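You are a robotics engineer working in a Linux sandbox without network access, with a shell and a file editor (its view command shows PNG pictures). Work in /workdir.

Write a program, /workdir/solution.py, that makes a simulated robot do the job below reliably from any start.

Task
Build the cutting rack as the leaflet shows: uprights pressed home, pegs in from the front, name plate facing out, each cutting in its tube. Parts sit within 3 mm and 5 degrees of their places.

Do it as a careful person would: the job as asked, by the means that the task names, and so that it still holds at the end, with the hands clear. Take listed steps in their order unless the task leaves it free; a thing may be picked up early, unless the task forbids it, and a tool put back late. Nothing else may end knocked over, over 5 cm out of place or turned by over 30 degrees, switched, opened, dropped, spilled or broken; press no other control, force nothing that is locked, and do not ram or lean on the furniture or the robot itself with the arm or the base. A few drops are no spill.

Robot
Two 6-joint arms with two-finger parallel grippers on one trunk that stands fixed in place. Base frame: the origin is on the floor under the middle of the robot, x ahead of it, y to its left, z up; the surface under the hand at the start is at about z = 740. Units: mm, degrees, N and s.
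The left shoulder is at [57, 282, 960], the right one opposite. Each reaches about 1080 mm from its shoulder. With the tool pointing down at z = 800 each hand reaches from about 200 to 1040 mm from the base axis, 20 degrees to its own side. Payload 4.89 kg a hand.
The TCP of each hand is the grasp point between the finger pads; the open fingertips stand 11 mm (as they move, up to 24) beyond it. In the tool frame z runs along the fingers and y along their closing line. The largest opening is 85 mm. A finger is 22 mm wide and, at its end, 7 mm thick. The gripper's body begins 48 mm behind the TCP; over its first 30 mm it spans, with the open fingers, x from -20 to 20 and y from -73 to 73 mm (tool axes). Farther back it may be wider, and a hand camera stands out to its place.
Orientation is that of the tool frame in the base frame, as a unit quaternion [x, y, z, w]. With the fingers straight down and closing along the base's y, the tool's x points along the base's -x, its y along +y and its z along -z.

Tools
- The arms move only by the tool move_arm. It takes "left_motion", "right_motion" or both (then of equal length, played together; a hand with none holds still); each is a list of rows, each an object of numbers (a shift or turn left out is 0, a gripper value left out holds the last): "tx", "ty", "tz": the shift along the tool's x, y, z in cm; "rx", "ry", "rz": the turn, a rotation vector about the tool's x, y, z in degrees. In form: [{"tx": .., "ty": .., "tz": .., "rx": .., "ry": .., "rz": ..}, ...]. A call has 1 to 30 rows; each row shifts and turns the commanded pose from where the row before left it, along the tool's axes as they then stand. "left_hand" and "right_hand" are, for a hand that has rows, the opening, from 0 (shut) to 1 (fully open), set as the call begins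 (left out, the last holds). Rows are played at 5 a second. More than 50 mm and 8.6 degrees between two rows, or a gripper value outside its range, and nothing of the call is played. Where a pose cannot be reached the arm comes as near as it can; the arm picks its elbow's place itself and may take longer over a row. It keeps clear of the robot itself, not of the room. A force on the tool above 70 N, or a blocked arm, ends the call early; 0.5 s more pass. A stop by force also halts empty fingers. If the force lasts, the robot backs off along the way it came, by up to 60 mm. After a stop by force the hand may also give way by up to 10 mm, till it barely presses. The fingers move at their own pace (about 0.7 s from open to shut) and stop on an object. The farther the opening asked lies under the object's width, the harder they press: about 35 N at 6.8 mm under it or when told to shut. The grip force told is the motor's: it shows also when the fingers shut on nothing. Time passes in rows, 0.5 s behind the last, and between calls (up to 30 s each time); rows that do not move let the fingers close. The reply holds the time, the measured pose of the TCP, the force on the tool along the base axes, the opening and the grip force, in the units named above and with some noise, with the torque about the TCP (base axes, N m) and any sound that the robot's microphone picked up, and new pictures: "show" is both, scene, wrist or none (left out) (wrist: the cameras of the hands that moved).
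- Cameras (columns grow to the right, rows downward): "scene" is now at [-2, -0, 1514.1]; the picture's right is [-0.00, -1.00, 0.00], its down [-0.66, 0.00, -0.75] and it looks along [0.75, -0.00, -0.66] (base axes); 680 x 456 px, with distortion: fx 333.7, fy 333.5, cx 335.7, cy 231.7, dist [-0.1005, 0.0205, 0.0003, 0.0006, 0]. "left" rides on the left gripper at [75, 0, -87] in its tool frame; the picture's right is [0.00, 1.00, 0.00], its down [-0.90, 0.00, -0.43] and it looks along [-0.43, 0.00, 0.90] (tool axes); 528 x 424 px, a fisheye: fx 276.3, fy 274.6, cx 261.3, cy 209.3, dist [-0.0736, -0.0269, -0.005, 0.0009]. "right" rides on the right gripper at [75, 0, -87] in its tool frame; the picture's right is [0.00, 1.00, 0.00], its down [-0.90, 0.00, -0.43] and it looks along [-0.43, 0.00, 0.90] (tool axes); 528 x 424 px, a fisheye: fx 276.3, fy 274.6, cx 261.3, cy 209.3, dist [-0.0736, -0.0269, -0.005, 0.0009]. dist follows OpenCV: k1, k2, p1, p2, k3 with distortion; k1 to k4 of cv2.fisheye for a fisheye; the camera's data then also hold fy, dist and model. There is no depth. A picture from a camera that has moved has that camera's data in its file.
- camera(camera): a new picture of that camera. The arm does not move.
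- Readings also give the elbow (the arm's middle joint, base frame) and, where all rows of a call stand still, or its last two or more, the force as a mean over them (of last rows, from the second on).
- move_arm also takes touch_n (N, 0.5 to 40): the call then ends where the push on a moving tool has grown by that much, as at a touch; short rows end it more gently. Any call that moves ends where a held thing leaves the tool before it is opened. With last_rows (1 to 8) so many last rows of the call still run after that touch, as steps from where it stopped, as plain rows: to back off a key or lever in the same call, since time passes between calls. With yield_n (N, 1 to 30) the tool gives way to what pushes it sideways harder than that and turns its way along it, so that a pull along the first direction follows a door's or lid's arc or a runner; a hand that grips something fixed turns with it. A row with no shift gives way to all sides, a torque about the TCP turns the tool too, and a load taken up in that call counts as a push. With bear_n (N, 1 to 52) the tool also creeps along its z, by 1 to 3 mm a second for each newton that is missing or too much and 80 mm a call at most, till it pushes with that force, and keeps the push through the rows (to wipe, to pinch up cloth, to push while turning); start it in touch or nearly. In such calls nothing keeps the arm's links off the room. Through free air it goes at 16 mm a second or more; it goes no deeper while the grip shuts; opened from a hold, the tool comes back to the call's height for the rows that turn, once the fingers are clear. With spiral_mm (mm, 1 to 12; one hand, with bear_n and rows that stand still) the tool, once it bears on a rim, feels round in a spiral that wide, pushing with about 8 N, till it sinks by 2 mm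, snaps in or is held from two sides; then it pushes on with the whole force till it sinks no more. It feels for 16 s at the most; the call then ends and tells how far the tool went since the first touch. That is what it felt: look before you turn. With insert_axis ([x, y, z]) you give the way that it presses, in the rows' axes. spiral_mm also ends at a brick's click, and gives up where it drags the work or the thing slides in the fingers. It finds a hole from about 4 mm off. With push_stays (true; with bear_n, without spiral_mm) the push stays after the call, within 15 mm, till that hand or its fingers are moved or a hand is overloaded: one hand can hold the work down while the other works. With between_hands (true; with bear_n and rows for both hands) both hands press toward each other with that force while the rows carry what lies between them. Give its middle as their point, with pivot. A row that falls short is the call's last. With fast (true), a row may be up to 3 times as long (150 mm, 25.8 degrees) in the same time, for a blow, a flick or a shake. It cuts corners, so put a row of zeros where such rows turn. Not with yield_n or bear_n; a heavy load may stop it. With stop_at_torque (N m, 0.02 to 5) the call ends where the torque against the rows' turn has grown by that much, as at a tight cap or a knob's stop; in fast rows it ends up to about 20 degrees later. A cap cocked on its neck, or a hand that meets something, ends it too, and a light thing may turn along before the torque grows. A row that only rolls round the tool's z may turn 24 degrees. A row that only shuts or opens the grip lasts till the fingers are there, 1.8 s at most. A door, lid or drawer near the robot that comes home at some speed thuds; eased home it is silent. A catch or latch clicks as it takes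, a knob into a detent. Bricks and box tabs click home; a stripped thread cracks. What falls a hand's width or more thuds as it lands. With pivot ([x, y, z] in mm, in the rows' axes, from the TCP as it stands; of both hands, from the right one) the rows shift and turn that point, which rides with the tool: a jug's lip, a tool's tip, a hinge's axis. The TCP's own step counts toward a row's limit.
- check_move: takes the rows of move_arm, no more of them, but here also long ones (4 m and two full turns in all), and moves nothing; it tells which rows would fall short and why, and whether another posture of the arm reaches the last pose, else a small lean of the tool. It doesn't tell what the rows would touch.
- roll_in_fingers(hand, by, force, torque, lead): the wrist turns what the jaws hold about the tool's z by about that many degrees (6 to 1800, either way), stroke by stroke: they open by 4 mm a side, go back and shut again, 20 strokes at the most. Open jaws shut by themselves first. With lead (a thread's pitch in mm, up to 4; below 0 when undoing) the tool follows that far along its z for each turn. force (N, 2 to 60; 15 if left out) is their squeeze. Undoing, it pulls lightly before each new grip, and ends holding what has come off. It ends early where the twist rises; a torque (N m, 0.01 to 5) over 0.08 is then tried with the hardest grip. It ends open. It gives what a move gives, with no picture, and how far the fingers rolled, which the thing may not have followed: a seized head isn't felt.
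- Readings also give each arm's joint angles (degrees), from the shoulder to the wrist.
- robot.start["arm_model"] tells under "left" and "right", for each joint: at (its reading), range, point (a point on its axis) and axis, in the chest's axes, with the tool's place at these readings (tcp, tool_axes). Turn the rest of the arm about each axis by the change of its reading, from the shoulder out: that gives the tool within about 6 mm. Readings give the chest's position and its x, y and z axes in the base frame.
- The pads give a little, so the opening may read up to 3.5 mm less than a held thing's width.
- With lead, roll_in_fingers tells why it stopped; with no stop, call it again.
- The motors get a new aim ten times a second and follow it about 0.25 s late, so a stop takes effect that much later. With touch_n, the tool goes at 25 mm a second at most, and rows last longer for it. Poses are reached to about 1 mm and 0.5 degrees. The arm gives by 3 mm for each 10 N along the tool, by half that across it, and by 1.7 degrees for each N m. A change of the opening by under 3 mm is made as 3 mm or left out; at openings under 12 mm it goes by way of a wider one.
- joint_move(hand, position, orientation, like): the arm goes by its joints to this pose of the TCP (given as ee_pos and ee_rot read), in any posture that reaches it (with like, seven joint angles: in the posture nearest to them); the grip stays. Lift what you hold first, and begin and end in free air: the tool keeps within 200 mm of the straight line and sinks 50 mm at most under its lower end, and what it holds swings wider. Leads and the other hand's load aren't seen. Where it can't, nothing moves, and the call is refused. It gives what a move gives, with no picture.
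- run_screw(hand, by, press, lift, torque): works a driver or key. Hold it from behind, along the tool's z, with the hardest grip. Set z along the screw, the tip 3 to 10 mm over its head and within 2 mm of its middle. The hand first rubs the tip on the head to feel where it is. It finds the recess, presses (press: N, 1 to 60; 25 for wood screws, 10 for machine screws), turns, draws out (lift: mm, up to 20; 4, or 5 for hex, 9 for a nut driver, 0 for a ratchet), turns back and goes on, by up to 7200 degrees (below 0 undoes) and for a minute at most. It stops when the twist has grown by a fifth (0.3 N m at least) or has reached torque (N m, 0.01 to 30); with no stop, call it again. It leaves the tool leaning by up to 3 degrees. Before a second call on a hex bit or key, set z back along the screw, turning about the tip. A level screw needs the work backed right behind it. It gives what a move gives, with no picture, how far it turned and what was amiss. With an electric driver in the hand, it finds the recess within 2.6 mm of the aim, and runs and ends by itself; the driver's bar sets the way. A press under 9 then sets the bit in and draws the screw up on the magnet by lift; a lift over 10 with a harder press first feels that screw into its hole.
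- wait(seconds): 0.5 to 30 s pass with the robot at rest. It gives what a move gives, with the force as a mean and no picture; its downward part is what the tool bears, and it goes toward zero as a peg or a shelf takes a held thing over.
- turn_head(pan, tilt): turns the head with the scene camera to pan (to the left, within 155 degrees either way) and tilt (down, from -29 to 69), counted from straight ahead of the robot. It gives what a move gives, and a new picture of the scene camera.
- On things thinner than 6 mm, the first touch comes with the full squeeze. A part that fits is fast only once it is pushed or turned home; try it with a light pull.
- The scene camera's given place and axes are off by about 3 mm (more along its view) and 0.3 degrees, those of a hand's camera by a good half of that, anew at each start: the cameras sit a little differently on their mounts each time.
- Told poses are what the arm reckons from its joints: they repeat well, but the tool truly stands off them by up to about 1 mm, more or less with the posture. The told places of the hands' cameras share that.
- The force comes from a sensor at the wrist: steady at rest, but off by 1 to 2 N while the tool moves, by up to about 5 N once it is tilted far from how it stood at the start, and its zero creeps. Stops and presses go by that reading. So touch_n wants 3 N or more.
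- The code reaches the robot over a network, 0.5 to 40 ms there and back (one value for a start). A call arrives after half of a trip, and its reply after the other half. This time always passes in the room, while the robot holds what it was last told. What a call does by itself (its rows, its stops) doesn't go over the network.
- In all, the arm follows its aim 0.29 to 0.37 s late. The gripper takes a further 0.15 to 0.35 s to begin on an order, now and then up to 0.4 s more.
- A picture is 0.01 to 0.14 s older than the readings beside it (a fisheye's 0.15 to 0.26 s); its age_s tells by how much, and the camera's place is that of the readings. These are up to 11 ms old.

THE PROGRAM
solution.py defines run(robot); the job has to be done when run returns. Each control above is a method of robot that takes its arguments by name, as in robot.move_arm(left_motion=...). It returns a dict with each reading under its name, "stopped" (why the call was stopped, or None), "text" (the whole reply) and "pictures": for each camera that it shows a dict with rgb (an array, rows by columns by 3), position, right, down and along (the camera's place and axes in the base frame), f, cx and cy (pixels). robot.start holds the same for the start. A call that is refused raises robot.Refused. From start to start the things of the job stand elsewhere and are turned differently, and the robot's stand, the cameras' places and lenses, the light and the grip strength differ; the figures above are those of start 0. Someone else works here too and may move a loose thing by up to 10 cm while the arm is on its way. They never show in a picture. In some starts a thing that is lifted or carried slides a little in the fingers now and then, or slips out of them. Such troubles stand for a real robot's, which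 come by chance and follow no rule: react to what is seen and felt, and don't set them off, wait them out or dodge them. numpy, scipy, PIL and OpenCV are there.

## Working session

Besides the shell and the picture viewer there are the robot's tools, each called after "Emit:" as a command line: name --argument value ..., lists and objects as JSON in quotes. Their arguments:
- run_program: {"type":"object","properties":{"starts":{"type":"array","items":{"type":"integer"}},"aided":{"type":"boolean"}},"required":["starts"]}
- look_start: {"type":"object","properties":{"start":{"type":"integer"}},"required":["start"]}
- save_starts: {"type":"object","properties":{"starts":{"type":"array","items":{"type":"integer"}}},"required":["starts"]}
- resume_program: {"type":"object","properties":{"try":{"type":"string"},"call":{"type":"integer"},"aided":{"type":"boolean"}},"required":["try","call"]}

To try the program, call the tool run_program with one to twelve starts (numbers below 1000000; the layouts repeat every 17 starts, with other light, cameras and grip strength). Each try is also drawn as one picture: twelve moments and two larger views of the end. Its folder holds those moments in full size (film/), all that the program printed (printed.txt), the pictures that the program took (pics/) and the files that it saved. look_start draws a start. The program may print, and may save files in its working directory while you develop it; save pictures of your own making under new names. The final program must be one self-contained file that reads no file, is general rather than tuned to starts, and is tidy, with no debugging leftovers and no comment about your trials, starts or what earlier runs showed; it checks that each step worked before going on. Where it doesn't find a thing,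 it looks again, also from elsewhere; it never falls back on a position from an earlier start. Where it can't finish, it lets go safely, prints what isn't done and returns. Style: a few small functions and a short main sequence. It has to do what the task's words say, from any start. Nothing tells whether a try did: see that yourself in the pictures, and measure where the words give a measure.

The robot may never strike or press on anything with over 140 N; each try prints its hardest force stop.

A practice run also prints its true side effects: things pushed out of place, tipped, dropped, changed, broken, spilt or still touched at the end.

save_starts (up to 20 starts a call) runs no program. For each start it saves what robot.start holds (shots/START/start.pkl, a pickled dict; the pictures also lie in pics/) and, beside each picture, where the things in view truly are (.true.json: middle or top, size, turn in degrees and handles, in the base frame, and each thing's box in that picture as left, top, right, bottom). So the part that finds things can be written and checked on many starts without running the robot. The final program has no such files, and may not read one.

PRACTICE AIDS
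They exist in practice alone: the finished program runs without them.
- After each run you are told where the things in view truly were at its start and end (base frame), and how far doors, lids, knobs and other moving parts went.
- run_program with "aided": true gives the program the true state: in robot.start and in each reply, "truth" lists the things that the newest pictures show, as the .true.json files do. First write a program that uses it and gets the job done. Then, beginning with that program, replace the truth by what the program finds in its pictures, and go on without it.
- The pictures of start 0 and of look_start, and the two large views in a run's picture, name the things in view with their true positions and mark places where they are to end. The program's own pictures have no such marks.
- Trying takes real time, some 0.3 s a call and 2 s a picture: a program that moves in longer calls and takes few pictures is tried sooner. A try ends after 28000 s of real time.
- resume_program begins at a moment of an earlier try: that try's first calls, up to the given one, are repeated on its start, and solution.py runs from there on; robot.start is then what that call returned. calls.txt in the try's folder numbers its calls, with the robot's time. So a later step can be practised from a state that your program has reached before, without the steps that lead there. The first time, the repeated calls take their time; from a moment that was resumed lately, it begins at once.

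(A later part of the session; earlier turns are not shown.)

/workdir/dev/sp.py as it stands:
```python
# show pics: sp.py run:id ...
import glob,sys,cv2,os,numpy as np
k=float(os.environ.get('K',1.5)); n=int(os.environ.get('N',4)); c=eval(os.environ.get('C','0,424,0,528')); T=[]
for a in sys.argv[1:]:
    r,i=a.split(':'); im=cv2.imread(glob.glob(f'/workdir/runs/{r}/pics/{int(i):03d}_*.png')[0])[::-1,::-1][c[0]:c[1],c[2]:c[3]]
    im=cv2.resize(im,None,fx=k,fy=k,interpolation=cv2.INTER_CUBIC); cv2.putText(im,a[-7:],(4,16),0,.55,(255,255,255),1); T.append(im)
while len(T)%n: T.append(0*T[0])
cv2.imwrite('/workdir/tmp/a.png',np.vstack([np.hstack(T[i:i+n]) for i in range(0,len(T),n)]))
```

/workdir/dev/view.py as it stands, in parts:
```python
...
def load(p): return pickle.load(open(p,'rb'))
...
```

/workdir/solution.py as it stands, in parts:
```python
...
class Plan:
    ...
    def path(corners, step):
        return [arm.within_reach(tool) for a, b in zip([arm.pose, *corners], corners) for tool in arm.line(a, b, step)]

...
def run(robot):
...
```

Emit:
run_program --starts '[312,313,314,315,316,317,318,319,320,321,322,323]'

```text
start 312: the program ran to its end; ended at 1261 s after 773 calls; force stops 0; side effects: none; picture: runs/075_start312/film.png
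truly, at the start (base frame, mm): rack base middle [875.0, 95.0, 756.0], turned -91.0 degrees; locking peg middle [697.0, 421.0, 749.0], turned -114.0 degrees; locking peg middle [745.0, 538.0, 749.0], turned -99.0 degrees; dark rail middle [739.0, 101.0, 756.0], turned -100.0 degrees; green rail middle [991.0, 91.0, 756.0], turned -89.0 degrees; rooting tube middle [798.0, 380.0, 808.0], turned -93.0 degrees; pothos cutting middle [794.0, -255.0, 812.0], turned -103.0 degrees; rooting tube middle [853.0, 377.0, 808.0], turned -93.0 degrees; inch plant cutting middle [984.0, 476.0, 812.0], turned -111.0 degrees; rooting tube middle [908.0, 374.0, 808.0], turned -93.0 degrees; coleus cutting middle [872.0, 519.0, 812.0], turned -111.0 degrees; rooting tube middle [730.0, -165.0, 808.0], turned -90.0 degrees; pothos cutting middle [911.0, -281.0, 812.0], turned -103.0 degrees; rooting tube middle [785.0, -165.0, 808.0], turned -90.0 degrees; inch plant cutting middle [928.0, 497.0, 812.0], turned -111.0 degrees; rooting tube middle [840.0, -165.0, 808.0], turned -90.0 degrees
truly, at the end (base frame, mm): rack base middle [875.0, 95.0, 756.0], turned -91.0 degrees; locking peg middle [880.0, 270.0, 851.0], turned -91.0 degrees; locking peg middle [876.0, -80.0, 851.0], turned -91.0 degrees; dark rail middle [880.0, 95.0, 793.0], turned -91.0 degrees; green rail middle [880.0, 95.0, 838.0], turned -91.0 degrees; rooting tube middle [881.0, 121.0, 807.0], turned -89.0 degrees; pothos cutting middle [882.0, 225.0, 864.0], turned -91.0 degrees; rooting tube middle [881.0, 173.0, 807.0], turned -91.0 degrees; inch plant cutting middle [881.0, 172.0, 864.0], turned -91.0 degrees; rooting tube middle [882.0, 225.0, 807.0], turned -91.0 degrees; coleus cutting middle [878.0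, -35.0, 864.0], turned -90.0 degrees; rooting tube middle [878.0, -34.0, 807.0], turned -91.0 degrees; pothos cutting middle [879.0, 69.0, 864.0], turned -91.0 degrees; rooting tube middle [879.0, 18.0, 807.0], turned -91.0 degrees; inch plant cutting middle [879.0, 17.0, 864.0], turned -91.0 degrees; rooting tube middle [879.0, 70.0, 807.0], turned -91.0 degrees
The dark rail is not in the fingers; trying again
The rack is built.

start 313: the program ran to its end; ended at 1056 s after 729 calls; force stops 0; side effects: none; picture: runs/075_start313/film.png
truly, at the start (base frame, mm): rack base middle [788.0, 146.0, 756.0], turned -92.0 degrees; locking peg middle [692.0, 514.0, 749.0], turned -95.0 degrees; locking peg middle [673.0, 587.0, 749.0], turned 75.0 degrees; dark rail middle [679.0, 143.0, 756.0], turned -90.0 degrees; green rail middle [918.0, 141.0, 756.0], turned -100.0 degrees; rooting tube middle [688.0, 418.0, 808.0], turned -88.0 degrees; pothos cutting middle [736.0, -248.0, 812.0], turned -89.0 degrees; rooting tube middle [743.0, 419.0, 808.0], turned -88.0 degrees; inch plant cutting middle [909.0, 518.0, 812.0], turned -114.0 degrees; rooting tube middle [798.0, 421.0, 808.0], turned -88.0 degrees; coleus cutting middle [800.0, 568.0, 812.0], turned -114.0 degrees; rooting tube middle [674.0, -120.0, 808.0], turned -90.0 degrees; pothos cutting middle [856.0, -245.0, 812.0], turned -89.0 degrees; rooting tube middle [729.0, -119.0, 808.0], turned -90.0 degrees; inch plant cutting middle [854.0, 543.0, 812.0], turned -114.0 degrees; rooting tube middle [784.0, -119.0, 808.0], turned -90.0 degrees
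truly, at the end (base frame, mm): rack base middle [788.0, 146.0, 756.0], turned -92.0 degrees; locking peg middle [797.0, 321.0, 851.0], turned -92.0 degrees; locking peg middle [784.0, -29.0, 851.0], turned -92.0 degrees; dark rail middle [793.0, 145.0, 793.0], turned -92.0 degrees; green rail middle [793.0, 145.0, 838.0], turned -92.0 degrees; rooting tube middle [795.0, 172.0, 807.0], turned -84.0 degrees; pothos cutting middle [798.0, 276.0, 864.0], turned -92.0 degrees; rooting tube middle [796.0, 223.0, 807.0], turned -96.0 degrees; inch plant cutting middle [797.0, 223.0, 864.0], turned -92.0 degrees; rooting tube middle [798.0, 275.0, 807.0], turned -92.0 degrees; coleus cutting middle [788.0, 14.0, 864.0], turned -93.0 degrees; rooting tube middle [788.0, 15.0, 807.0], turned -92.0 degrees; pothos cutting middle [793.0, 118.0, 864.0], turned -93.0 degrees; rooting tube middle [790.0, 68.0, 807.0], turned -91.0 degrees; inch plant cutting middle [790.0, 68.0, 864.0], turned -92.0 degrees; rooting tube middle [793.0, 119.0, 807.0], turned -91.0 degrees
The tube does not come up with the hand; trying again
The rack is built.

start 314: the program ran to its end; ended at 1194 s after 767 calls; force stops 0; side effects: none; picture: runs/075_start314/film.png
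truly, at the start (base frame, mm): rack base middle [866.0, -14.0, 756.0], turned -92.0 degrees; locking peg middle [698.0, 347.0, 749.0], turned -110.0 degrees; locking peg middle [732.0, 450.0, 749.0], turned -112.0 degrees; dark rail middle [715.0, 2.0, 756.0], turned -87.0 degrees; green rail middle [972.0, -9.0, 756.0], turned -85.0 degrees; rooting tube middle [760.0, 267.0, 808.0], turned -93.0 degrees; pothos cutting middle [879.0, -355.0, 812.0], turned -101.0 degrees; rooting tube middle [815.0, 264.0, 808.0], turned -93.0 degrees; inch plant cutting middle [941.0, 431.0, 812.0], turned -55.0 degrees; rooting tube middle [870.0, 261.0, 808.0], turned -93.0 degrees; coleus cutting middle [843.0, 363.0, 812.0], turned -55.0 degrees; rooting tube middle [730.0, -265.0, 808.0], turned -90.0 degrees; pothos cutting middle [997.0, -378.0, 812.0], turned -101.0 degrees; rooting tube middle [785.0, -265.0, 808.0], turned -90.0 degrees; inch plant cutting middle [892.0, 397.0, 812.0], turned -55.0 degrees; rooting tube middle [840.0, -265.0, 808.0], turned -90.0 degrees
truly, at the end (base frame, mm): rack base middle [866.0, -14.0, 756.0], turned -92.0 degrees; locking peg middle [875.0, 161.0, 851.0], turned -92.0 degrees; locking peg middle [862.0, -189.0, 851.0], turned -92.0 degrees; dark rail middle [871.0, -14.0, 793.0], turned -92.0 degrees; green rail middle [871.0, -14.0, 838.0], turned -92.0 degrees; rooting tube middle [871.0, 11.0, 807.0], turned -92.0 degrees; pothos cutting middle [875.0, 116.0, 864.0], turned -92.0 degrees; rooting tube middle [874.0, 63.0, 807.0], turned -92.0 degrees; inch plant cutting middle [874.0, 63.0, 864.0], turned -92.0 degrees; rooting tube middle [875.0, 115.0, 807.0], turned -92.0 degrees; coleus cutting middle [867.0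, -145.0, 864.0], turned -92.0 degrees; rooting tube middle [867.0, -145.0, 807.0], turned -92.0 degrees; pothos cutting middle [870.0, -40.0, 864.0], turned -92.0 degrees; rooting tube middle [868.0, -92.0, 807.0], turned -92.0 degrees; inch plant cutting middle [868.0, -91.0, 864.0], turned -93.0 degrees; rooting tube middle [870.0, -40.0, 807.0], turned -92.0 degrees
The rack is built.

start 315: the program ran to its end; ended at 1510 s after 892 calls; force stops 0; side effects: none; picture: runs/075_start315/film.png
truly, at the start (base frame, mm): rack base middle [796.0, 43.0, 756.0], turned -95.0 degrees; locking peg middle [711.0, 388.0, 749.0], turned -85.0 degrees; locking peg middle [680.0, 438.0, 749.0], turned -95.0 degrees; dark rail middle [685.0, 50.0, 756.0], turned -90.0 degrees; green rail middle [954.0, 9.0, 756.0], turned -96.0 degrees; rooting tube middle [666.0, 304.0, 808.0], turned -86.0 degrees; pothos cutting middle [854.0, -323.0, 812.0], turned -90.0 degrees; rooting tube middle [721.0, 308.0, 808.0], turned -86.0 degrees; inch plant cutting middle [884.0, 455.0, 812.0], turned -99.0 degrees; rooting tube middle [776.0, 311.0, 808.0], turned -86.0 degrees; coleus cutting middle [766.0, 474.0, 812.0], turned -99.0 degrees; rooting tube middle [642.0, -215.0, 808.0], turned -88.0 degrees; pothos cutting middle [974.0, -324.0, 812.0], turned -90.0 degrees; rooting tube middle [697.0, -213.0, 808.0], turned -88.0 degrees; inch plant cutting middle [825.0, 464.0, 812.0], turned -99.0 degrees; rooting tube middle [752.0, -212.0, 808.0], turned -88.0 degrees
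truly, at the end (base frame, mm): rack base middle [796.0, 43.0, 756.0], turned -95.0 degrees; locking peg middle [814.0, 217.0, 851.0], turned -96.0 degrees; locking peg middle [782.0, -131.0, 851.0], turned -96.0 degrees; dark rail middle [801.0, 43.0, 793.0], turned -95.0 degrees; green rail middle [801.0, 42.0, 838.0], turned -95.0 degrees; rooting tube middle [803.0, 69.0, 807.0], turned -95.0 degrees; pothos cutting middle [814.0, 172.0, 864.0], turned -95.0 degrees; rooting tube middle [808.0, 121.0, 807.0], turned -95.0 degrees; inch plant cutting middle [809.0, 121.0, 864.0], turned -96.0 degrees; rooting tube middle [814.0, 172.0, 807.0], turned -95.0 degrees; coleus cutting middle [788.0, -88.0, 864.0], turned -96.0 degrees; rooting tube middle [788.0, -87.0, 807.0], turned -95.0 degrees; pothos cutting middle [798.0, 16.0, 864.0], turned -95.0 degrees; rooting tube middle [793.0, -36.0, 807.0], turned -95.0 degrees; inch plant cutting middle [793.0, -36.0, 864.0], turned -96.0 degrees; rooting tube middle [798.0, 16.0, 807.0], turned -95.0 degrees
A move ended early: stopped in row 4 (left hand): the held thing left the tool; the commanded pose is now the measured one; trying again
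The peg does not go in; trying again
The rack is built.

start 316: the program ran to its end; ended at 1328 s after 857 calls; force stops 0; side effects: none; picture: runs/075_start316/film.png
truly, at the start (base frame, mm): rack base middle [854.0, 4.0, 756.0], turned -98.0 degrees; locking peg middle [810.0, 408.0, 749.0], turned -101.0 degrees; locking peg middle [707.0, 336.0, 749.0], turned -55.0 degrees; dark rail middle [720.0, 6.0, 756.0], turned -92.0 degrees; green rail middle [979.0, 16.0, 756.0], turned -89.0 degrees; rooting tube middle [730.0, 265.0, 808.0], turned -90.0 degrees; pothos cutting middle [822.0, -411.0, 812.0], turned -77.0 degrees; rooting tube middle [785.0, 265.0, 808.0], turned -90.0 degrees; inch plant cutting middle [1031.0, 381.0, 812.0], turned -79.0 degrees; rooting tube middle [840.0, 265.0, 808.0], turned -90.0 degrees; coleus cutting middle [913.0, 359.0, 812.0], turned -79.0 degrees; rooting tube middle [777.0, -255.0, 808.0], turned -96.0 degrees; pothos cutting middle [939.0, -385.0, 812.0], turned -77.0 degrees; rooting tube middle [832.0, -260.0, 808.0], turned -96.0 degrees; inch plant cutting middle [972.0, 370.0, 812.0], turned -79.0 degrees; rooting tube middle [886.0, -266.0, 808.0], turned -96.0 degrees
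truly, at the end (base frame, mm): rack base middle [854.0, 4.0, 756.0], turned -98.0 degrees; locking peg middle [832.0, -170.0, 851.0], turned -98.0 degrees; locking peg middle [882.0, 177.0, 851.0], turned -98.0 degrees; dark rail middle [859.0, 3.0, 793.0], turned -98.0 degrees; green rail middle [859.0, 3.0, 838.0], turned -98.0 degrees; rooting tube middle [863.0, 29.0, 807.0], turned -98.0 degrees; pothos cutting middle [877.0, 132.0, 864.0], turned -98.0 degrees; rooting tube middle [870.0, 80.0, 807.0], turned -98.0 degrees; inch plant cutting middle [870.0, 80.0, 864.0], turned -96.0 degrees; rooting tube middle [877.0, 132.0, 807.0], turned -98.0 degrees; coleus cutting middle [841.0, -125.0, 864.0], turned -98.0 degrees; rooting tube middle [848.0, -74.0, 807.0], turned -99.0 degrees; pothos cutting middle [856.0, -23.0, 864.0], turned -100.0 degrees; rooting tube middle [856.0, -23.0, 807.0], turned -98.0 degrees; inch plant cutting middle [849.0, -73.0, 864.0], turned -99.0 degrees; rooting tube middle [840.0, -126.0, 807.0], turned -99.0 degrees
The cutting is not between the fingers; trying again
The cutting is not between the fingers; trying again
The cutting is not in the fingers; trying again
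The rack is built.

start 317: the program ran to its end; ended at 1206 s after 772 calls; force stops 0; side effects: none; picture: runs/075_start317/film.png
truly, at the start (base frame, mm): rack base middle [845.0, -63.0, 756.0], turned -90.0 degrees; locking peg middle [709.0, 277.0, 749.0], turned -89.0 degrees; locking peg middle [737.0, 368.0, 749.0], turned 2.0 degrees; dark rail middle [741.0, -50.0, 756.0], turned -90.0 degrees; green rail middle [1012.0, -62.0, 756.0], turned -92.0 degrees; rooting tube middle [737.0, 206.0, 808.0], turned -88.0 degrees; pothos cutting middle [832.0, -463.0, 812.0], turned -81.0 degrees; rooting tube middle [792.0, 208.0, 808.0], turned -88.0 degrees; inch plant cutting middle [936.0, 336.0, 812.0], turned -98.0 degrees; rooting tube middle [847.0, 209.0, 808.0], turned -88.0 degrees; coleus cutting middle [817.0, 353.0, 812.0], turned -98.0 degrees; rooting tube middle [731.0, -315.0, 808.0], turned -90.0 degrees; pothos cutting middle [951.0, -444.0, 812.0], turned -81.0 degrees; rooting tube middle [786.0, -315.0, 808.0], turned -90.0 degrees; inch plant cutting middle [877.0, 345.0, 812.0], turned -98.0 degrees; rooting tube middle [841.0, -316.0, 808.0], turned -90.0 degrees
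truly, at the end (base frame, mm): rack base middle [845.0, -63.0, 756.0], turned -90.0 degrees; locking peg middle [846.0, 112.0, 851.0], turned -90.0 degrees; locking peg middle [849.0, -238.0, 851.0], turned -90.0 degrees; dark rail middle [850.0, -63.0, 793.0], turned -90.0 degrees; green rail middle [850.0, -63.0, 838.0], turned -90.0 degrees; rooting tube middle [850.0, -37.0, 807.0], turned -84.0 degrees; pothos cutting middle [849.0, 67.0, 864.0], turned -89.0 degrees; rooting tube middle [850.0, 15.0, 807.0], turned -90.0 degrees; inch plant cutting middle [850.0, 16.0, 864.0], turned -89.0 degrees; rooting tube middle [850.0, 67.0, 807.0], turned -101.0 degrees; coleus cutting middle [851.0, -193.0, 864.0], turned -90.0 degrees; rooting tube middle [851.0, -193.0, 807.0], turned -89.0 degrees; pothos cutting middle [850.0, -88.0, 864.0], turned -90.0 degrees; rooting tube middle [851.0, -141.0, 807.0], turned -90.0 degrees; inch plant cutting middle [851.0, -140.0, 864.0], turned -92.0 degrees; rooting tube middle [850.0, -89.0, 807.0], turned -89.0 degrees
A move ended early: stopped in row 7 (right hand): the held thing left the tool; the commanded pose is now the measured one; trying again
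The rack is built.

start 318: the program ran to its end; ended at 1075 s after 707 calls; force stops 0; side effects: none; picture: runs/075_start318/film.png
truly, at the start (base frame, mm): rack base middle [817.0, 39.0, 756.0], turned -90.0 degrees; locking peg middle [649.0, 336.0, 749.0], turned -82.0 degrees; locking peg middle [661.0, 475.0, 749.0], turned -73.0 degrees; dark rail middle [682.0, 37.0, 756.0], turned -94.0 degrees; green rail middle [958.0, 39.0, 756.0], turned -92.0 degrees; rooting tube middle [728.0, 331.0, 808.0], turned -98.0 degrees; pothos cutting middle [835.0, -336.0, 812.0], turned -108.0 degrees; rooting tube middle [782.0, 324.0, 808.0], turned -98.0 degrees; inch plant cutting middle [886.0, 448.0, 812.0], turned -99.0 degrees; rooting tube middle [837.0, 316.0, 808.0], turned -98.0 degrees; coleus cutting middle [768.0, 467.0, 812.0], turned -99.0 degrees; rooting tube middle [684.0, -216.0, 808.0], turned -91.0 degrees; pothos cutting middle [949.0, -373.0, 812.0], turned -108.0 degrees; rooting tube middle [739.0, -217.0, 808.0], turned -91.0 degrees; inch plant cutting middle [827.0, 457.0, 812.0], turned -99.0 degrees; rooting tube middle [794.0, -218.0, 808.0], turned -91.0 degrees
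truly, at the end (base frame, mm): rack base middle [817.0, 39.0, 756.0], turned -90.0 degrees; locking peg middle [821.0, 213.0, 851.0], turned -90.0 degrees; locking peg middle [819.0, -137.0, 851.0], turned -91.0 degrees; dark rail middle [822.0, 38.0, 793.0], turned -91.0 degrees; green rail middle [822.0, 38.0, 838.0], turned -91.0 degrees; rooting tube middle [823.0, 65.0, 807.0], turned -91.0 degrees; pothos cutting middle [824.0, 168.0, 864.0], turned -90.0 degrees; rooting tube middle [823.0, 117.0, 807.0], turned -91.0 degrees; inch plant cutting middle [824.0, 117.0, 864.0], turned -91.0 degrees; rooting tube middle [824.0, 169.0, 807.0], turned -91.0 degrees; coleus cutting middle [821.0, -92.0, 864.0], turned -91.0 degrees; rooting tube middle [821.0, -92.0, 807.0], turned -90.0 degrees; pothos cutting middle [823.0, 11.0, 864.0], turned -90.0 degrees; rooting tube middle [822.0, -40.0, 807.0], turned -90.0 degrees; inch plant cutting middle [823.0, -41.0, 864.0], turned -90.0 degrees; rooting tube middle [822.0, 12.0, 807.0], turned -90.0 degrees
The rack is built.

start 319: the program ran to its end; ended at 1205 s after 790 calls; force stops 0; side effects: none; picture: runs/075_start319/film.png
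truly, at the start (base frame, mm): rack base middle [835.0, 8.0, 756.0], turned -93.0 degrees; locking peg middle [725.0, 343.0, 749.0], turned -103.0 degrees; locking peg middle [739.0, 433.0, 749.0], turned -83.0 degrees; dark rail middle [734.0, 11.0, 756.0], turned -88.0 degrees; green rail middle [978.0, -16.0, 756.0], turned -88.0 degrees; rooting tube middle [730.0, 265.0, 808.0], turned -90.0 degrees; pothos cutting middle [880.0, -361.0, 812.0], turned -105.0 degrees; rooting tube middle [785.0, 265.0, 808.0], turned -90.0 degrees; inch plant cutting middle [975.0, 417.0, 812.0], turned -66.0 degrees; rooting tube middle [840.0, 265.0, 808.0], turned -90.0 degrees; coleus cutting middle [865.0, 369.0, 812.0], turned -66.0 degrees; rooting tube middle [728.0, -271.0, 808.0], turned -89.0 degrees; pothos cutting middle [996.0, -392.0, 812.0], turned -105.0 degrees; rooting tube middle [783.0, -270.0, 808.0], turned -89.0 degrees; inch plant cutting middle [920.0, 393.0, 812.0], turned -66.0 degrees; rooting tube middle [837.0, -268.0, 808.0], turned -89.0 degrees
truly, at the end (base frame, mm): rack base middle [835.0, 8.0, 756.0], turned -93.0 degrees; locking peg middle [846.0, 183.0, 851.0], turned -92.0 degrees; locking peg middle [829.0, -166.0, 851.0], turned -93.0 degrees; dark rail middle [840.0, 8.0, 793.0], turned -93.0 degrees; green rail middle [840.0, 8.0, 838.0], turned -93.0 degrees; rooting tube middle [842.0, 34.0, 807.0], turned -92.0 degrees; pothos cutting middle [846.0, 137.0, 864.0], turned -93.0 degrees; rooting tube middle [843.0, 85.0, 807.0], turned -92.0 degrees; inch plant cutting middle [844.0, 86.0, 864.0], turned -93.0 degrees; rooting tube middle [846.0, 137.0, 807.0], turned -93.0 degrees; coleus cutting middle [834.0, -121.0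, 864.0], turned -93.0 degrees; rooting tube middle [834.0, -121.0, 807.0], turned -93.0 degrees; pothos cutting middle [838.0, -18.0, 864.0], turned -92.0 degrees; rooting tube middle [836.0, -70.0, 807.0], turned -93.0 degrees; inch plant cutting middle [837.0, -70.0, 864.0], turned -92.0 degrees; rooting tube middle [838.0, -18.0, 807.0], turned -93.0 degrees
The cutting is not in the fingers; trying again
The cutting is not in the fingers; trying again
The cutting is not in the fingers; trying again
The rack is built.

start 320: the program ran to its end; ended at 1058 s after 714 calls; force stops 0; side effects: none; picture: runs/075_start320/film.png
truly, at the start (base frame, mm): rack base middle [732.0, 107.0, 756.0], turned -92.0 degrees; locking peg middle [617.0, 412.0, 749.0], turned -124.0 degrees; locking peg middle [608.0, 474.0, 749.0], turned -104.0 degrees; dark rail middle [630.0, 105.0, 756.0], turned -89.0 degrees; green rail middle [860.0, 99.0, 756.0], turned -81.0 degrees; rooting tube middle [693.0, 367.0, 808.0], turned -88.0 degrees; pothos cutting middle [762.0, -308.0, 812.0], turned -92.0 degrees; rooting tube middle [748.0, 369.0, 808.0], turned -88.0 degrees; inch plant cutting middle [822.0, 504.0, 812.0], turned -87.0 degrees; rooting tube middle [803.0, 370.0, 808.0], turned -88.0 degrees; coleus cutting middle [702.0, 497.0, 812.0], turned -87.0 degrees; rooting tube middle [753.0, -167.0, 808.0], turned -98.0 degrees; pothos cutting middle [882.0, -313.0, 812.0], turned -92.0 degrees; rooting tube middle [808.0, -174.0, 808.0], turned -98.0 degrees; inch plant cutting middle [762.0, 500.0, 812.0], turned -87.0 degrees; rooting tube middle [863.0, -181.0, 808.0], turned -98.0 degrees
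truly, at the end (base frame, mm): rack base middle [732.0, 107.0, 756.0], turned -92.0 degrees; locking peg middle [741.0, 282.0, 851.0], turned -93.0 degrees; locking peg middle [727.0, -68.0, 851.0], turned -92.0 degrees; dark rail middle [736.0, 106.0, 793.0], turned -92.0 degrees; green rail middle [736.0, 106.0, 838.0], turned -92.0 degrees; rooting tube middle [739.0, 184.0, 807.0], turned -93.0 degrees; pothos cutting middle [742.0, 236.0, 864.0], turned -92.0 degrees; rooting tube middle [742.0, 237.0, 807.0], turned -92.0 degrees; inch plant cutting middle [740.0, 184.0, 864.0], turned -93.0 degrees; rooting tube middle [737.0, 132.0, 807.0], turned -93.0 degrees; coleus cutting middle [731.0, -23.0, 864.0], turned -93.0 degrees; rooting tube middle [735.0, 81.0, 807.0], turned -92.0 degrees; pothos cutting middle [735.0, 81.0, 864.0], turned -93.0 degrees; rooting tube middle [733.0, 29.0, 807.0], turned -92.0 degrees; inch plant cutting middle [733.0, 29.0, 864.0], turned -93.0 degrees; rooting tube middle [731.0, -24.0, 807.0], turned -95.0 degrees
The rack is built.

start 321: the program ran to its end; ended at 1101 s after 715 calls; force stops 0; side effects: none; picture: runs/075_start321/film.png
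truly, at the start (base frame, mm): rack base middle [779.0, 87.0, 756.0], turned -87.0 degrees; locking peg middle [619.0, 450.0, 749.0], turned -91.0 degrees; locking peg middle [650.0, 556.0, 749.0], turned -65.0 degrees; dark rail middle [606.0, 88.0, 756.0], turned -90.0 degrees; green rail middle [904.0, 64.0, 756.0], turned -96.0 degrees; rooting tube middle [649.0, 378.0, 808.0], turned -94.0 degrees; pothos cutting middle [797.0, -323.0, 812.0], turned -62.0 degrees; rooting tube middle [703.0, 374.0, 808.0], turned -94.0 degrees; inch plant cutting middle [822.0, 481.0, 812.0], turned -84.0 degrees; rooting tube middle [758.0, 371.0, 808.0], turned -94.0 degrees; coleus cutting middle [702.0, 469.0, 812.0], turned -84.0 degrees; rooting tube middle [615.0, -168.0, 808.0], turned -90.0 degrees; pothos cutting middle [903.0, -267.0, 812.0], turned -62.0 degrees; rooting tube middle [670.0, -168.0, 808.0], turned -90.0 degrees; inch plant cutting middle [762.0, 475.0, 812.0], turned -84.0 degrees; rooting tube middle [725.0, -168.0, 808.0], turned -90.0 degrees
truly, at the end (base frame, mm): rack base middle [779.0, 87.0, 756.0], turned -87.0 degrees; locking peg middle [771.0, 261.0, 851.0], turned -87.0 degrees; locking peg middle [792.0, -88.0, 851.0], turned -87.0 degrees; dark rail middle [784.0, 87.0, 793.0], turned -86.0 degrees; green rail middle [784.0, 87.0, 838.0], turned -87.0 degrees; rooting tube middle [792.0, -43.0, 807.0], turned -87.0 degrees; pothos cutting middle [776.0, 217.0, 864.0], turned -86.0 degrees; rooting tube middle [778.0, 164.0, 807.0], turned -86.0 degrees; inch plant cutting middle [779.0, 165.0, 864.0], turned -86.0 degrees; rooting tube middle [776.0, 217.0, 807.0], turned -87.0 degrees; coleus cutting middle [792.0, -43.0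, 864.0], turned -87.0 degrees; rooting tube middle [788.0, 9.0, 807.0], turned -87.0 degrees; pothos cutting middle [785.0, 62.0, 864.0], turned -86.0 degrees; rooting tube middle [785.0, 61.0, 807.0], turned -87.0 degrees; inch plant cutting middle [788.0, 10.0, 864.0], turned -87.0 degrees; rooting tube middle [782.0, 112.0, 807.0], turned -86.0 degrees
The rack is built.

start 322: the program ran to its end; ended at 1167 s after 744 calls; force stops 0; side effects: none; picture: runs/075_start322/film.png
truly, at the start (base frame, mm): rack base middle [757.0, -42.0, 756.0], turned -94.0 degrees; locking peg middle [647.0, 299.0, 749.0], turned 35.0 degrees; locking peg middle [610.0, 365.0, 749.0], turned -95.0 degrees; dark rail middle [615.0, -51.0, 756.0], turned -94.0 degrees; green rail middle [866.0, -43.0, 756.0], turned -90.0 degrees; rooting tube middle [630.0, 215.0, 808.0], turned -90.0 degrees; pothos cutting middle [694.0, -459.0, 812.0], turned -76.0 degrees; rooting tube middle [685.0, 215.0, 808.0], turned -90.0 degrees; inch plant cutting middle [889.0, 338.0, 812.0], turned -85.0 degrees; rooting tube middle [740.0, 215.0, 808.0], turned -90.0 degrees; coleus cutting middle [770.0, 327.0, 812.0], turned -85.0 degrees; rooting tube middle [640.0, -314.0, 808.0], turned -88.0 degrees; pothos cutting middle [810.0, -429.0, 812.0], turned -76.0 degrees; rooting tube middle [695.0, -313.0, 808.0], turned -88.0 degrees; inch plant cutting middle [829.0, 333.0, 812.0], turned -85.0 degrees; rooting tube middle [750.0, -311.0, 808.0], turned -88.0 degrees
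truly, at the end (base frame, mm): rack base middle [757.0, -42.0, 756.0], turned -94.0 degrees; locking peg middle [771.0, 133.0, 851.0], turned -94.0 degrees; locking peg middle [748.0, -217.0, 851.0], turned -94.0 degrees; dark rail middle [762.0, -42.0, 793.0], turned -94.0 degrees; green rail middle [762.0, -42.0, 838.0], turned -94.0 degrees; rooting tube middle [764.0, -16.0, 807.0], turned -94.0 degrees; pothos cutting middle [771.0, 88.0, 864.0], turned -94.0 degrees; rooting tube middle [767.0, 36.0, 807.0], turned -93.0 degrees; inch plant cutting middle [767.0, 36.0, 864.0], turned -94.0 degrees; rooting tube middle [771.0, 88.0, 807.0], turned -94.0 degrees; coleus cutting middle [753.0, -171.0, 864.0], turned -94.0 degrees; rooting tube middle [753.0, -171.0, 807.0], turned -94.0 degrees; pothos cutting middle [760.0, -68.0, 864.0], turned -94.0 degrees; rooting tube middle [757.0, -120.0, 807.0], turned -93.0 degrees; inch plant cutting middle [757.0, -119.0, 864.0], turned -94.0 degrees; rooting tube middle [761.0, -68.0, 807.0], turned -93.0 degrees
The tube does not come up with the hand; trying again
The rack is built.

start 323: the program ran to its end; ended at 1152 s after 764 calls; force stops 0; side effects: none; picture: runs/075_start323/film.png
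truly, at the start (base frame, mm): rack base middle [846.0, 56.0, 756.0], turned -93.0 degrees; locking peg middle [785.0, 388.0, 749.0], turned -108.0 degrees; locking peg middle [818.0, 463.0, 749.0], turned -63.0 degrees; dark rail middle [720.0, 54.0, 756.0], turned -93.0 degrees; green rail middle [988.0, 46.0, 756.0], turned -90.0 degrees; rooting tube middle [752.0, 315.0, 808.0], turned -90.0 degrees; pothos cutting middle [818.0, -329.0, 812.0], turned -107.0 degrees; rooting tube middle [807.0, 315.0, 808.0], turned -90.0 degrees; inch plant cutting middle [1016.0, 458.0, 812.0], turned -85.0 degrees; rooting tube middle [862.0, 316.0, 808.0], turned -90.0 degrees; coleus cutting middle [897.0, 447.0, 812.0], turned -85.0 degrees; rooting tube middle [745.0, -208.0, 808.0], turned -94.0 degrees; pothos cutting middle [933.0, -364.0, 812.0], turned -107.0 degrees; rooting tube middle [800.0, -212.0, 808.0], turned -94.0 degrees; inch plant cutting middle [956.0, 452.0, 812.0], turned -85.0 degrees; rooting tube middle [854.0, -216.0, 808.0], turned -94.0 degrees
truly, at the end (base frame, mm): rack base middle [846.0, 56.0, 756.0], turned -93.0 degrees; locking peg middle [857.0, 231.0, 851.0], turned -92.0 degrees; locking peg middle [841.0, -119.0, 851.0], turned -92.0 degrees; dark rail middle [851.0, 55.0, 793.0], turned -92.0 degrees; green rail middle [851.0, 55.0, 838.0], turned -92.0 degrees; rooting tube middle [851.0, 81.0, 807.0], turned -99.0 degrees; pothos cutting middle [856.0, 185.0, 864.0], turned -92.0 degrees; rooting tube middle [855.0, 134.0, 807.0], turned -92.0 degrees; inch plant cutting middle [855.0, 133.0, 864.0], turned -90.0 degrees; rooting tube middle [856.0, 185.0, 807.0], turned -92.0 degrees; coleus cutting middle [845.0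, -74.0, 864.0], turned -92.0 degrees; rooting tube middle [846.0, -74.0, 807.0], turned -92.0 degrees; pothos cutting middle [849.0, 29.0, 864.0], turned -93.0 degrees; rooting tube middle [847.0, -23.0, 807.0], turned -93.0 degrees; inch plant cutting middle [848.0, -22.0, 864.0], turned -93.0 degrees; rooting tube middle [849.0, 29.0, 807.0], turned -92.0 degrees
The rack is built.
```

```bash
cd /workdir && cat dev/ends.py; OMP_NUM_THREADS=1 python3 dev/ends.py 075
```

```text
import glob,sys,cv2,numpy as np
T=[]
for d in sorted(glob.glob(f'/workdir/runs/{sys.argv[1]}*')):
    im=cv2.imread(sorted(glob.glob(d+'/film/*'))[-1])
    c=cv2.resize(im[150:245,205:405],None,fx=2.6,fy=2.6,interpolation=cv2.INTER_CUBIC)
    c=np.clip(255*(c/255.)**.75,0,255).astype(np.uint8)
    cv2.putText(c,d[-3:],(4,16),0,.55,(255,255,255),1); T.append(c)
while len(T)%3: T.append(0*T[0])
cv2.imwrite('/workdir/tmp/ends.png',np.vstack([np.hstack(T[i:i+3]) for i in range(0,len(T),3)]))
```

View /workdir/tmp/ends.png

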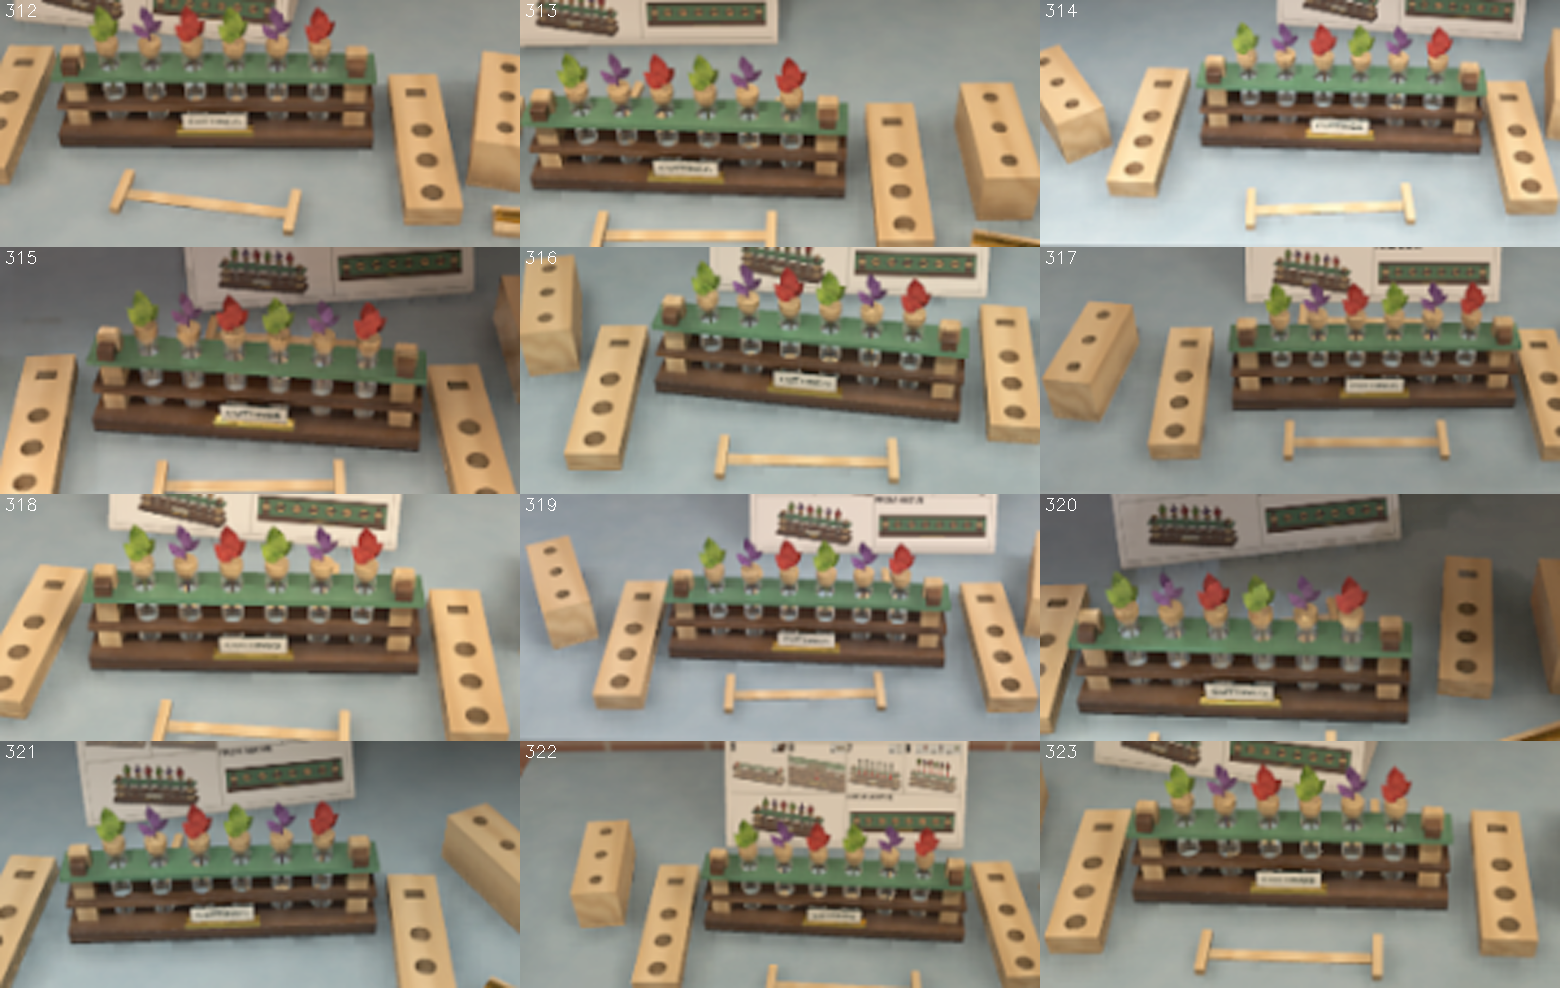

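```bash
cd /workdir && cmp solution.py runs/075_start323/solution.py && echo same && python3 - <<'E'
import glob,os,subprocess
args=[]
for s in (312,315,317):
    d=f'runs/075_start{s}'; L=[l.split() for l in open(d+'/calls.txt') if l[0].isdigit()]
    cams=[i for i,l in enumerate(L) if l[3]=='camera']; pics=[os.path.basename(p)[:3] for p in sorted(glob.glob(d+'/pics/*t.png'))][2:]
    runs=[k for k in range(14,len(cams)-4) if cams[k+4]-cams[k]==12 and float(L[cams[k+4]][1])-float(L[cams[k]][1])>8.5 and float(L[cams[k+4]+1][1])-float(L[cams[k+4]][1])>9]
    print(s,len(cams),len(pics),[(pics[k],L[cams[k]][1]) for k in runs])
    k=runs[0] if runs else 30
    args+=[f'075_start{s}:{pics[k+j]}' for j in (-4,-3,-2,-1,0,6)]
subprocess.run(['python3','dev/sp.py',*args],env={**os.environ,'K':'0.6','N':'6'})
E
```

```text
same
312 184 184 []
315 214 214 [('383', '508.5')]
317 185 185 []
```

View /workdir/tmp/a.png

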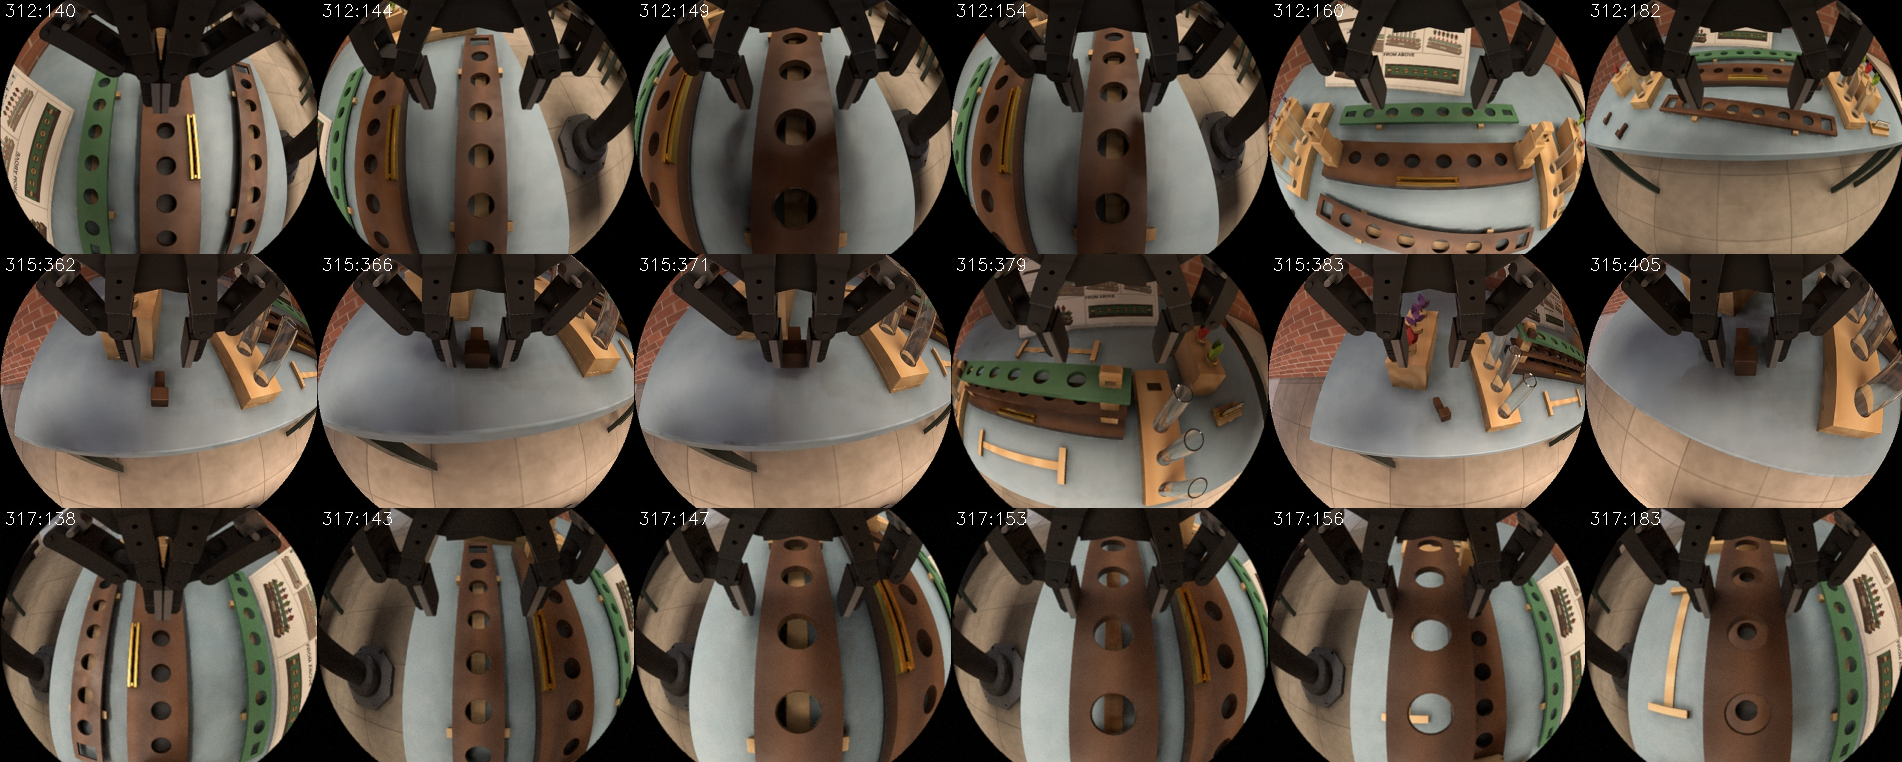

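```bash
cd /workdir && python3 - <<'E'
import glob,os,subprocess
d='runs/075_start317'; L=[l.split() for l in open(d+'/calls.txt') if l[0].isdigit()]
cams=[i for i,l in enumerate(L) if l[3]=='camera']; pics=[os.path.basename(p)[:3] for p in sorted(glob.glob(d+'/pics/*t.png'))][2:]
runs=[k for k in range(14,len(cams)-4) if cams[k+4]-cams[k]<=15 and float(L[cams[k+4]+1][1])-float(L[cams[k+4]][1])>9]
print([(pics[k],L[cams[k]][1]) for k in runs])
k=max(runs,key=lambda k:float(L[cams[k+4]+1][1])-float(L[cams[k+4]][1]))
subprocess.run(['python3','dev/sp.py',*[f'075_start317:{pics[k+j]}' for j in (-3,-2,-1,0,2,6)]],env={**os.environ,'K':'0.6','N':'6'})
E
grep -n "#" solution.py | grep -iv -- '-----' | grep -i "start \|trial\|run \|try\|debug"; grep -c "print(" solution.py
```

```text
[('330', '402.2'), ('578', '778.5')]
3
```

View /workdir/tmp/a.png

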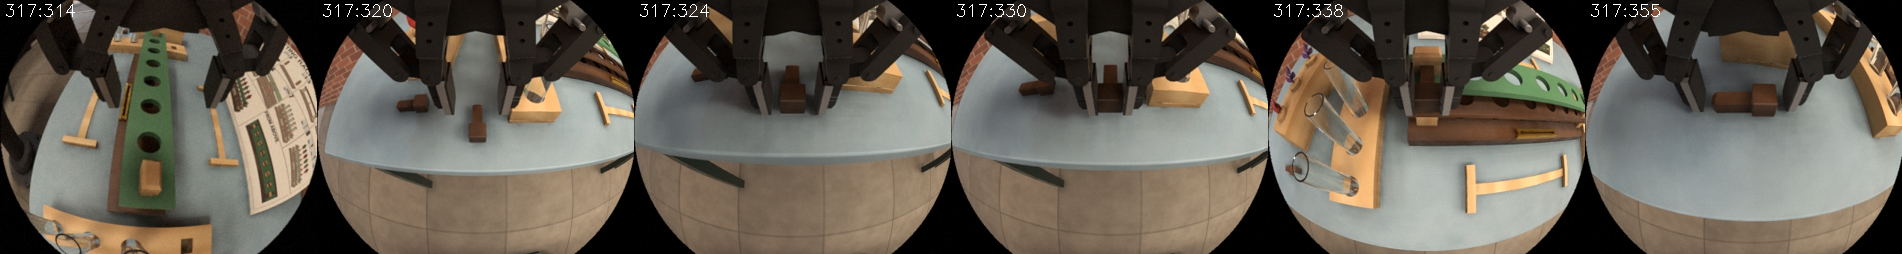

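```bash
cd /workdir && python3 - <<'E'
import glob,os,subprocess,json,numpy as np
d='runs/075_start317'; F=sorted(glob.glob(d+'/pics/*t.json'))[2:]; J=[json.load(open(f)) for f in F]; ids=[os.path.basename(f)[:3] for f in F]
ks=[k for k in range(12,len(J)) if np.linalg.norm(np.subtract(J[k]['along'],J[4]['along']))<.015 and abs(J[k]['right'][0])<.01 and J[k]['position'][2]>1000]
print([ids[k] for k in ks]); k=next((k for k in ks if k+1 in ks),ks[0])
subprocess.run(['python3','dev/sp.py',*[f'075_start317:{ids[k+j]}' for j in (-3,-2,-1,0,1,2)]],env={**os.environ,'K':'0.6','N':'6'})
E
```

```text
['056', '060', '425']
```

View /workdir/tmp/a.png

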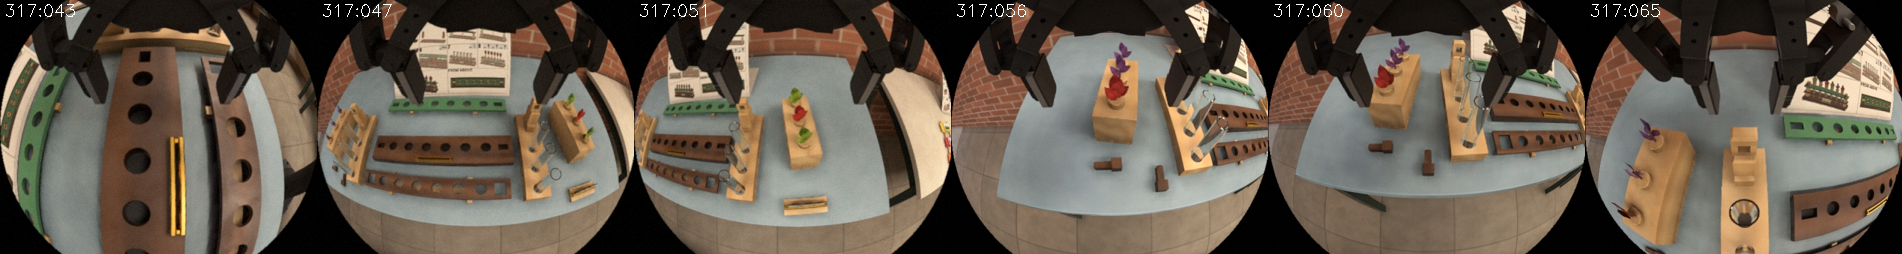

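```bash
cd /workdir && K=0.6 N=6 python3 dev/sp.py $(ls runs/075_start317/pics | grep png | grep -B3 -A2 '^425' | sed 's/_.*//; s/^/075_start317:/')
```

```text
(no output)
```

View /workdir/tmp/a.png

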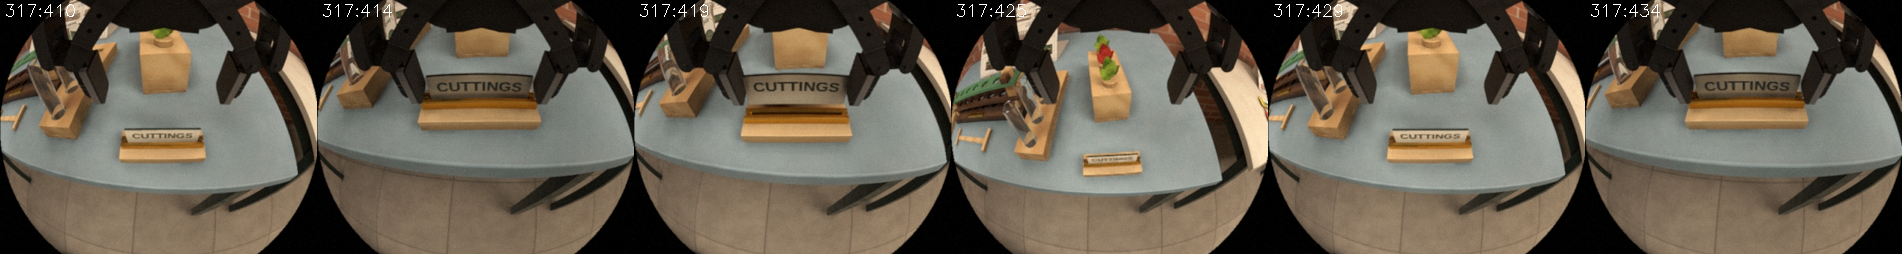

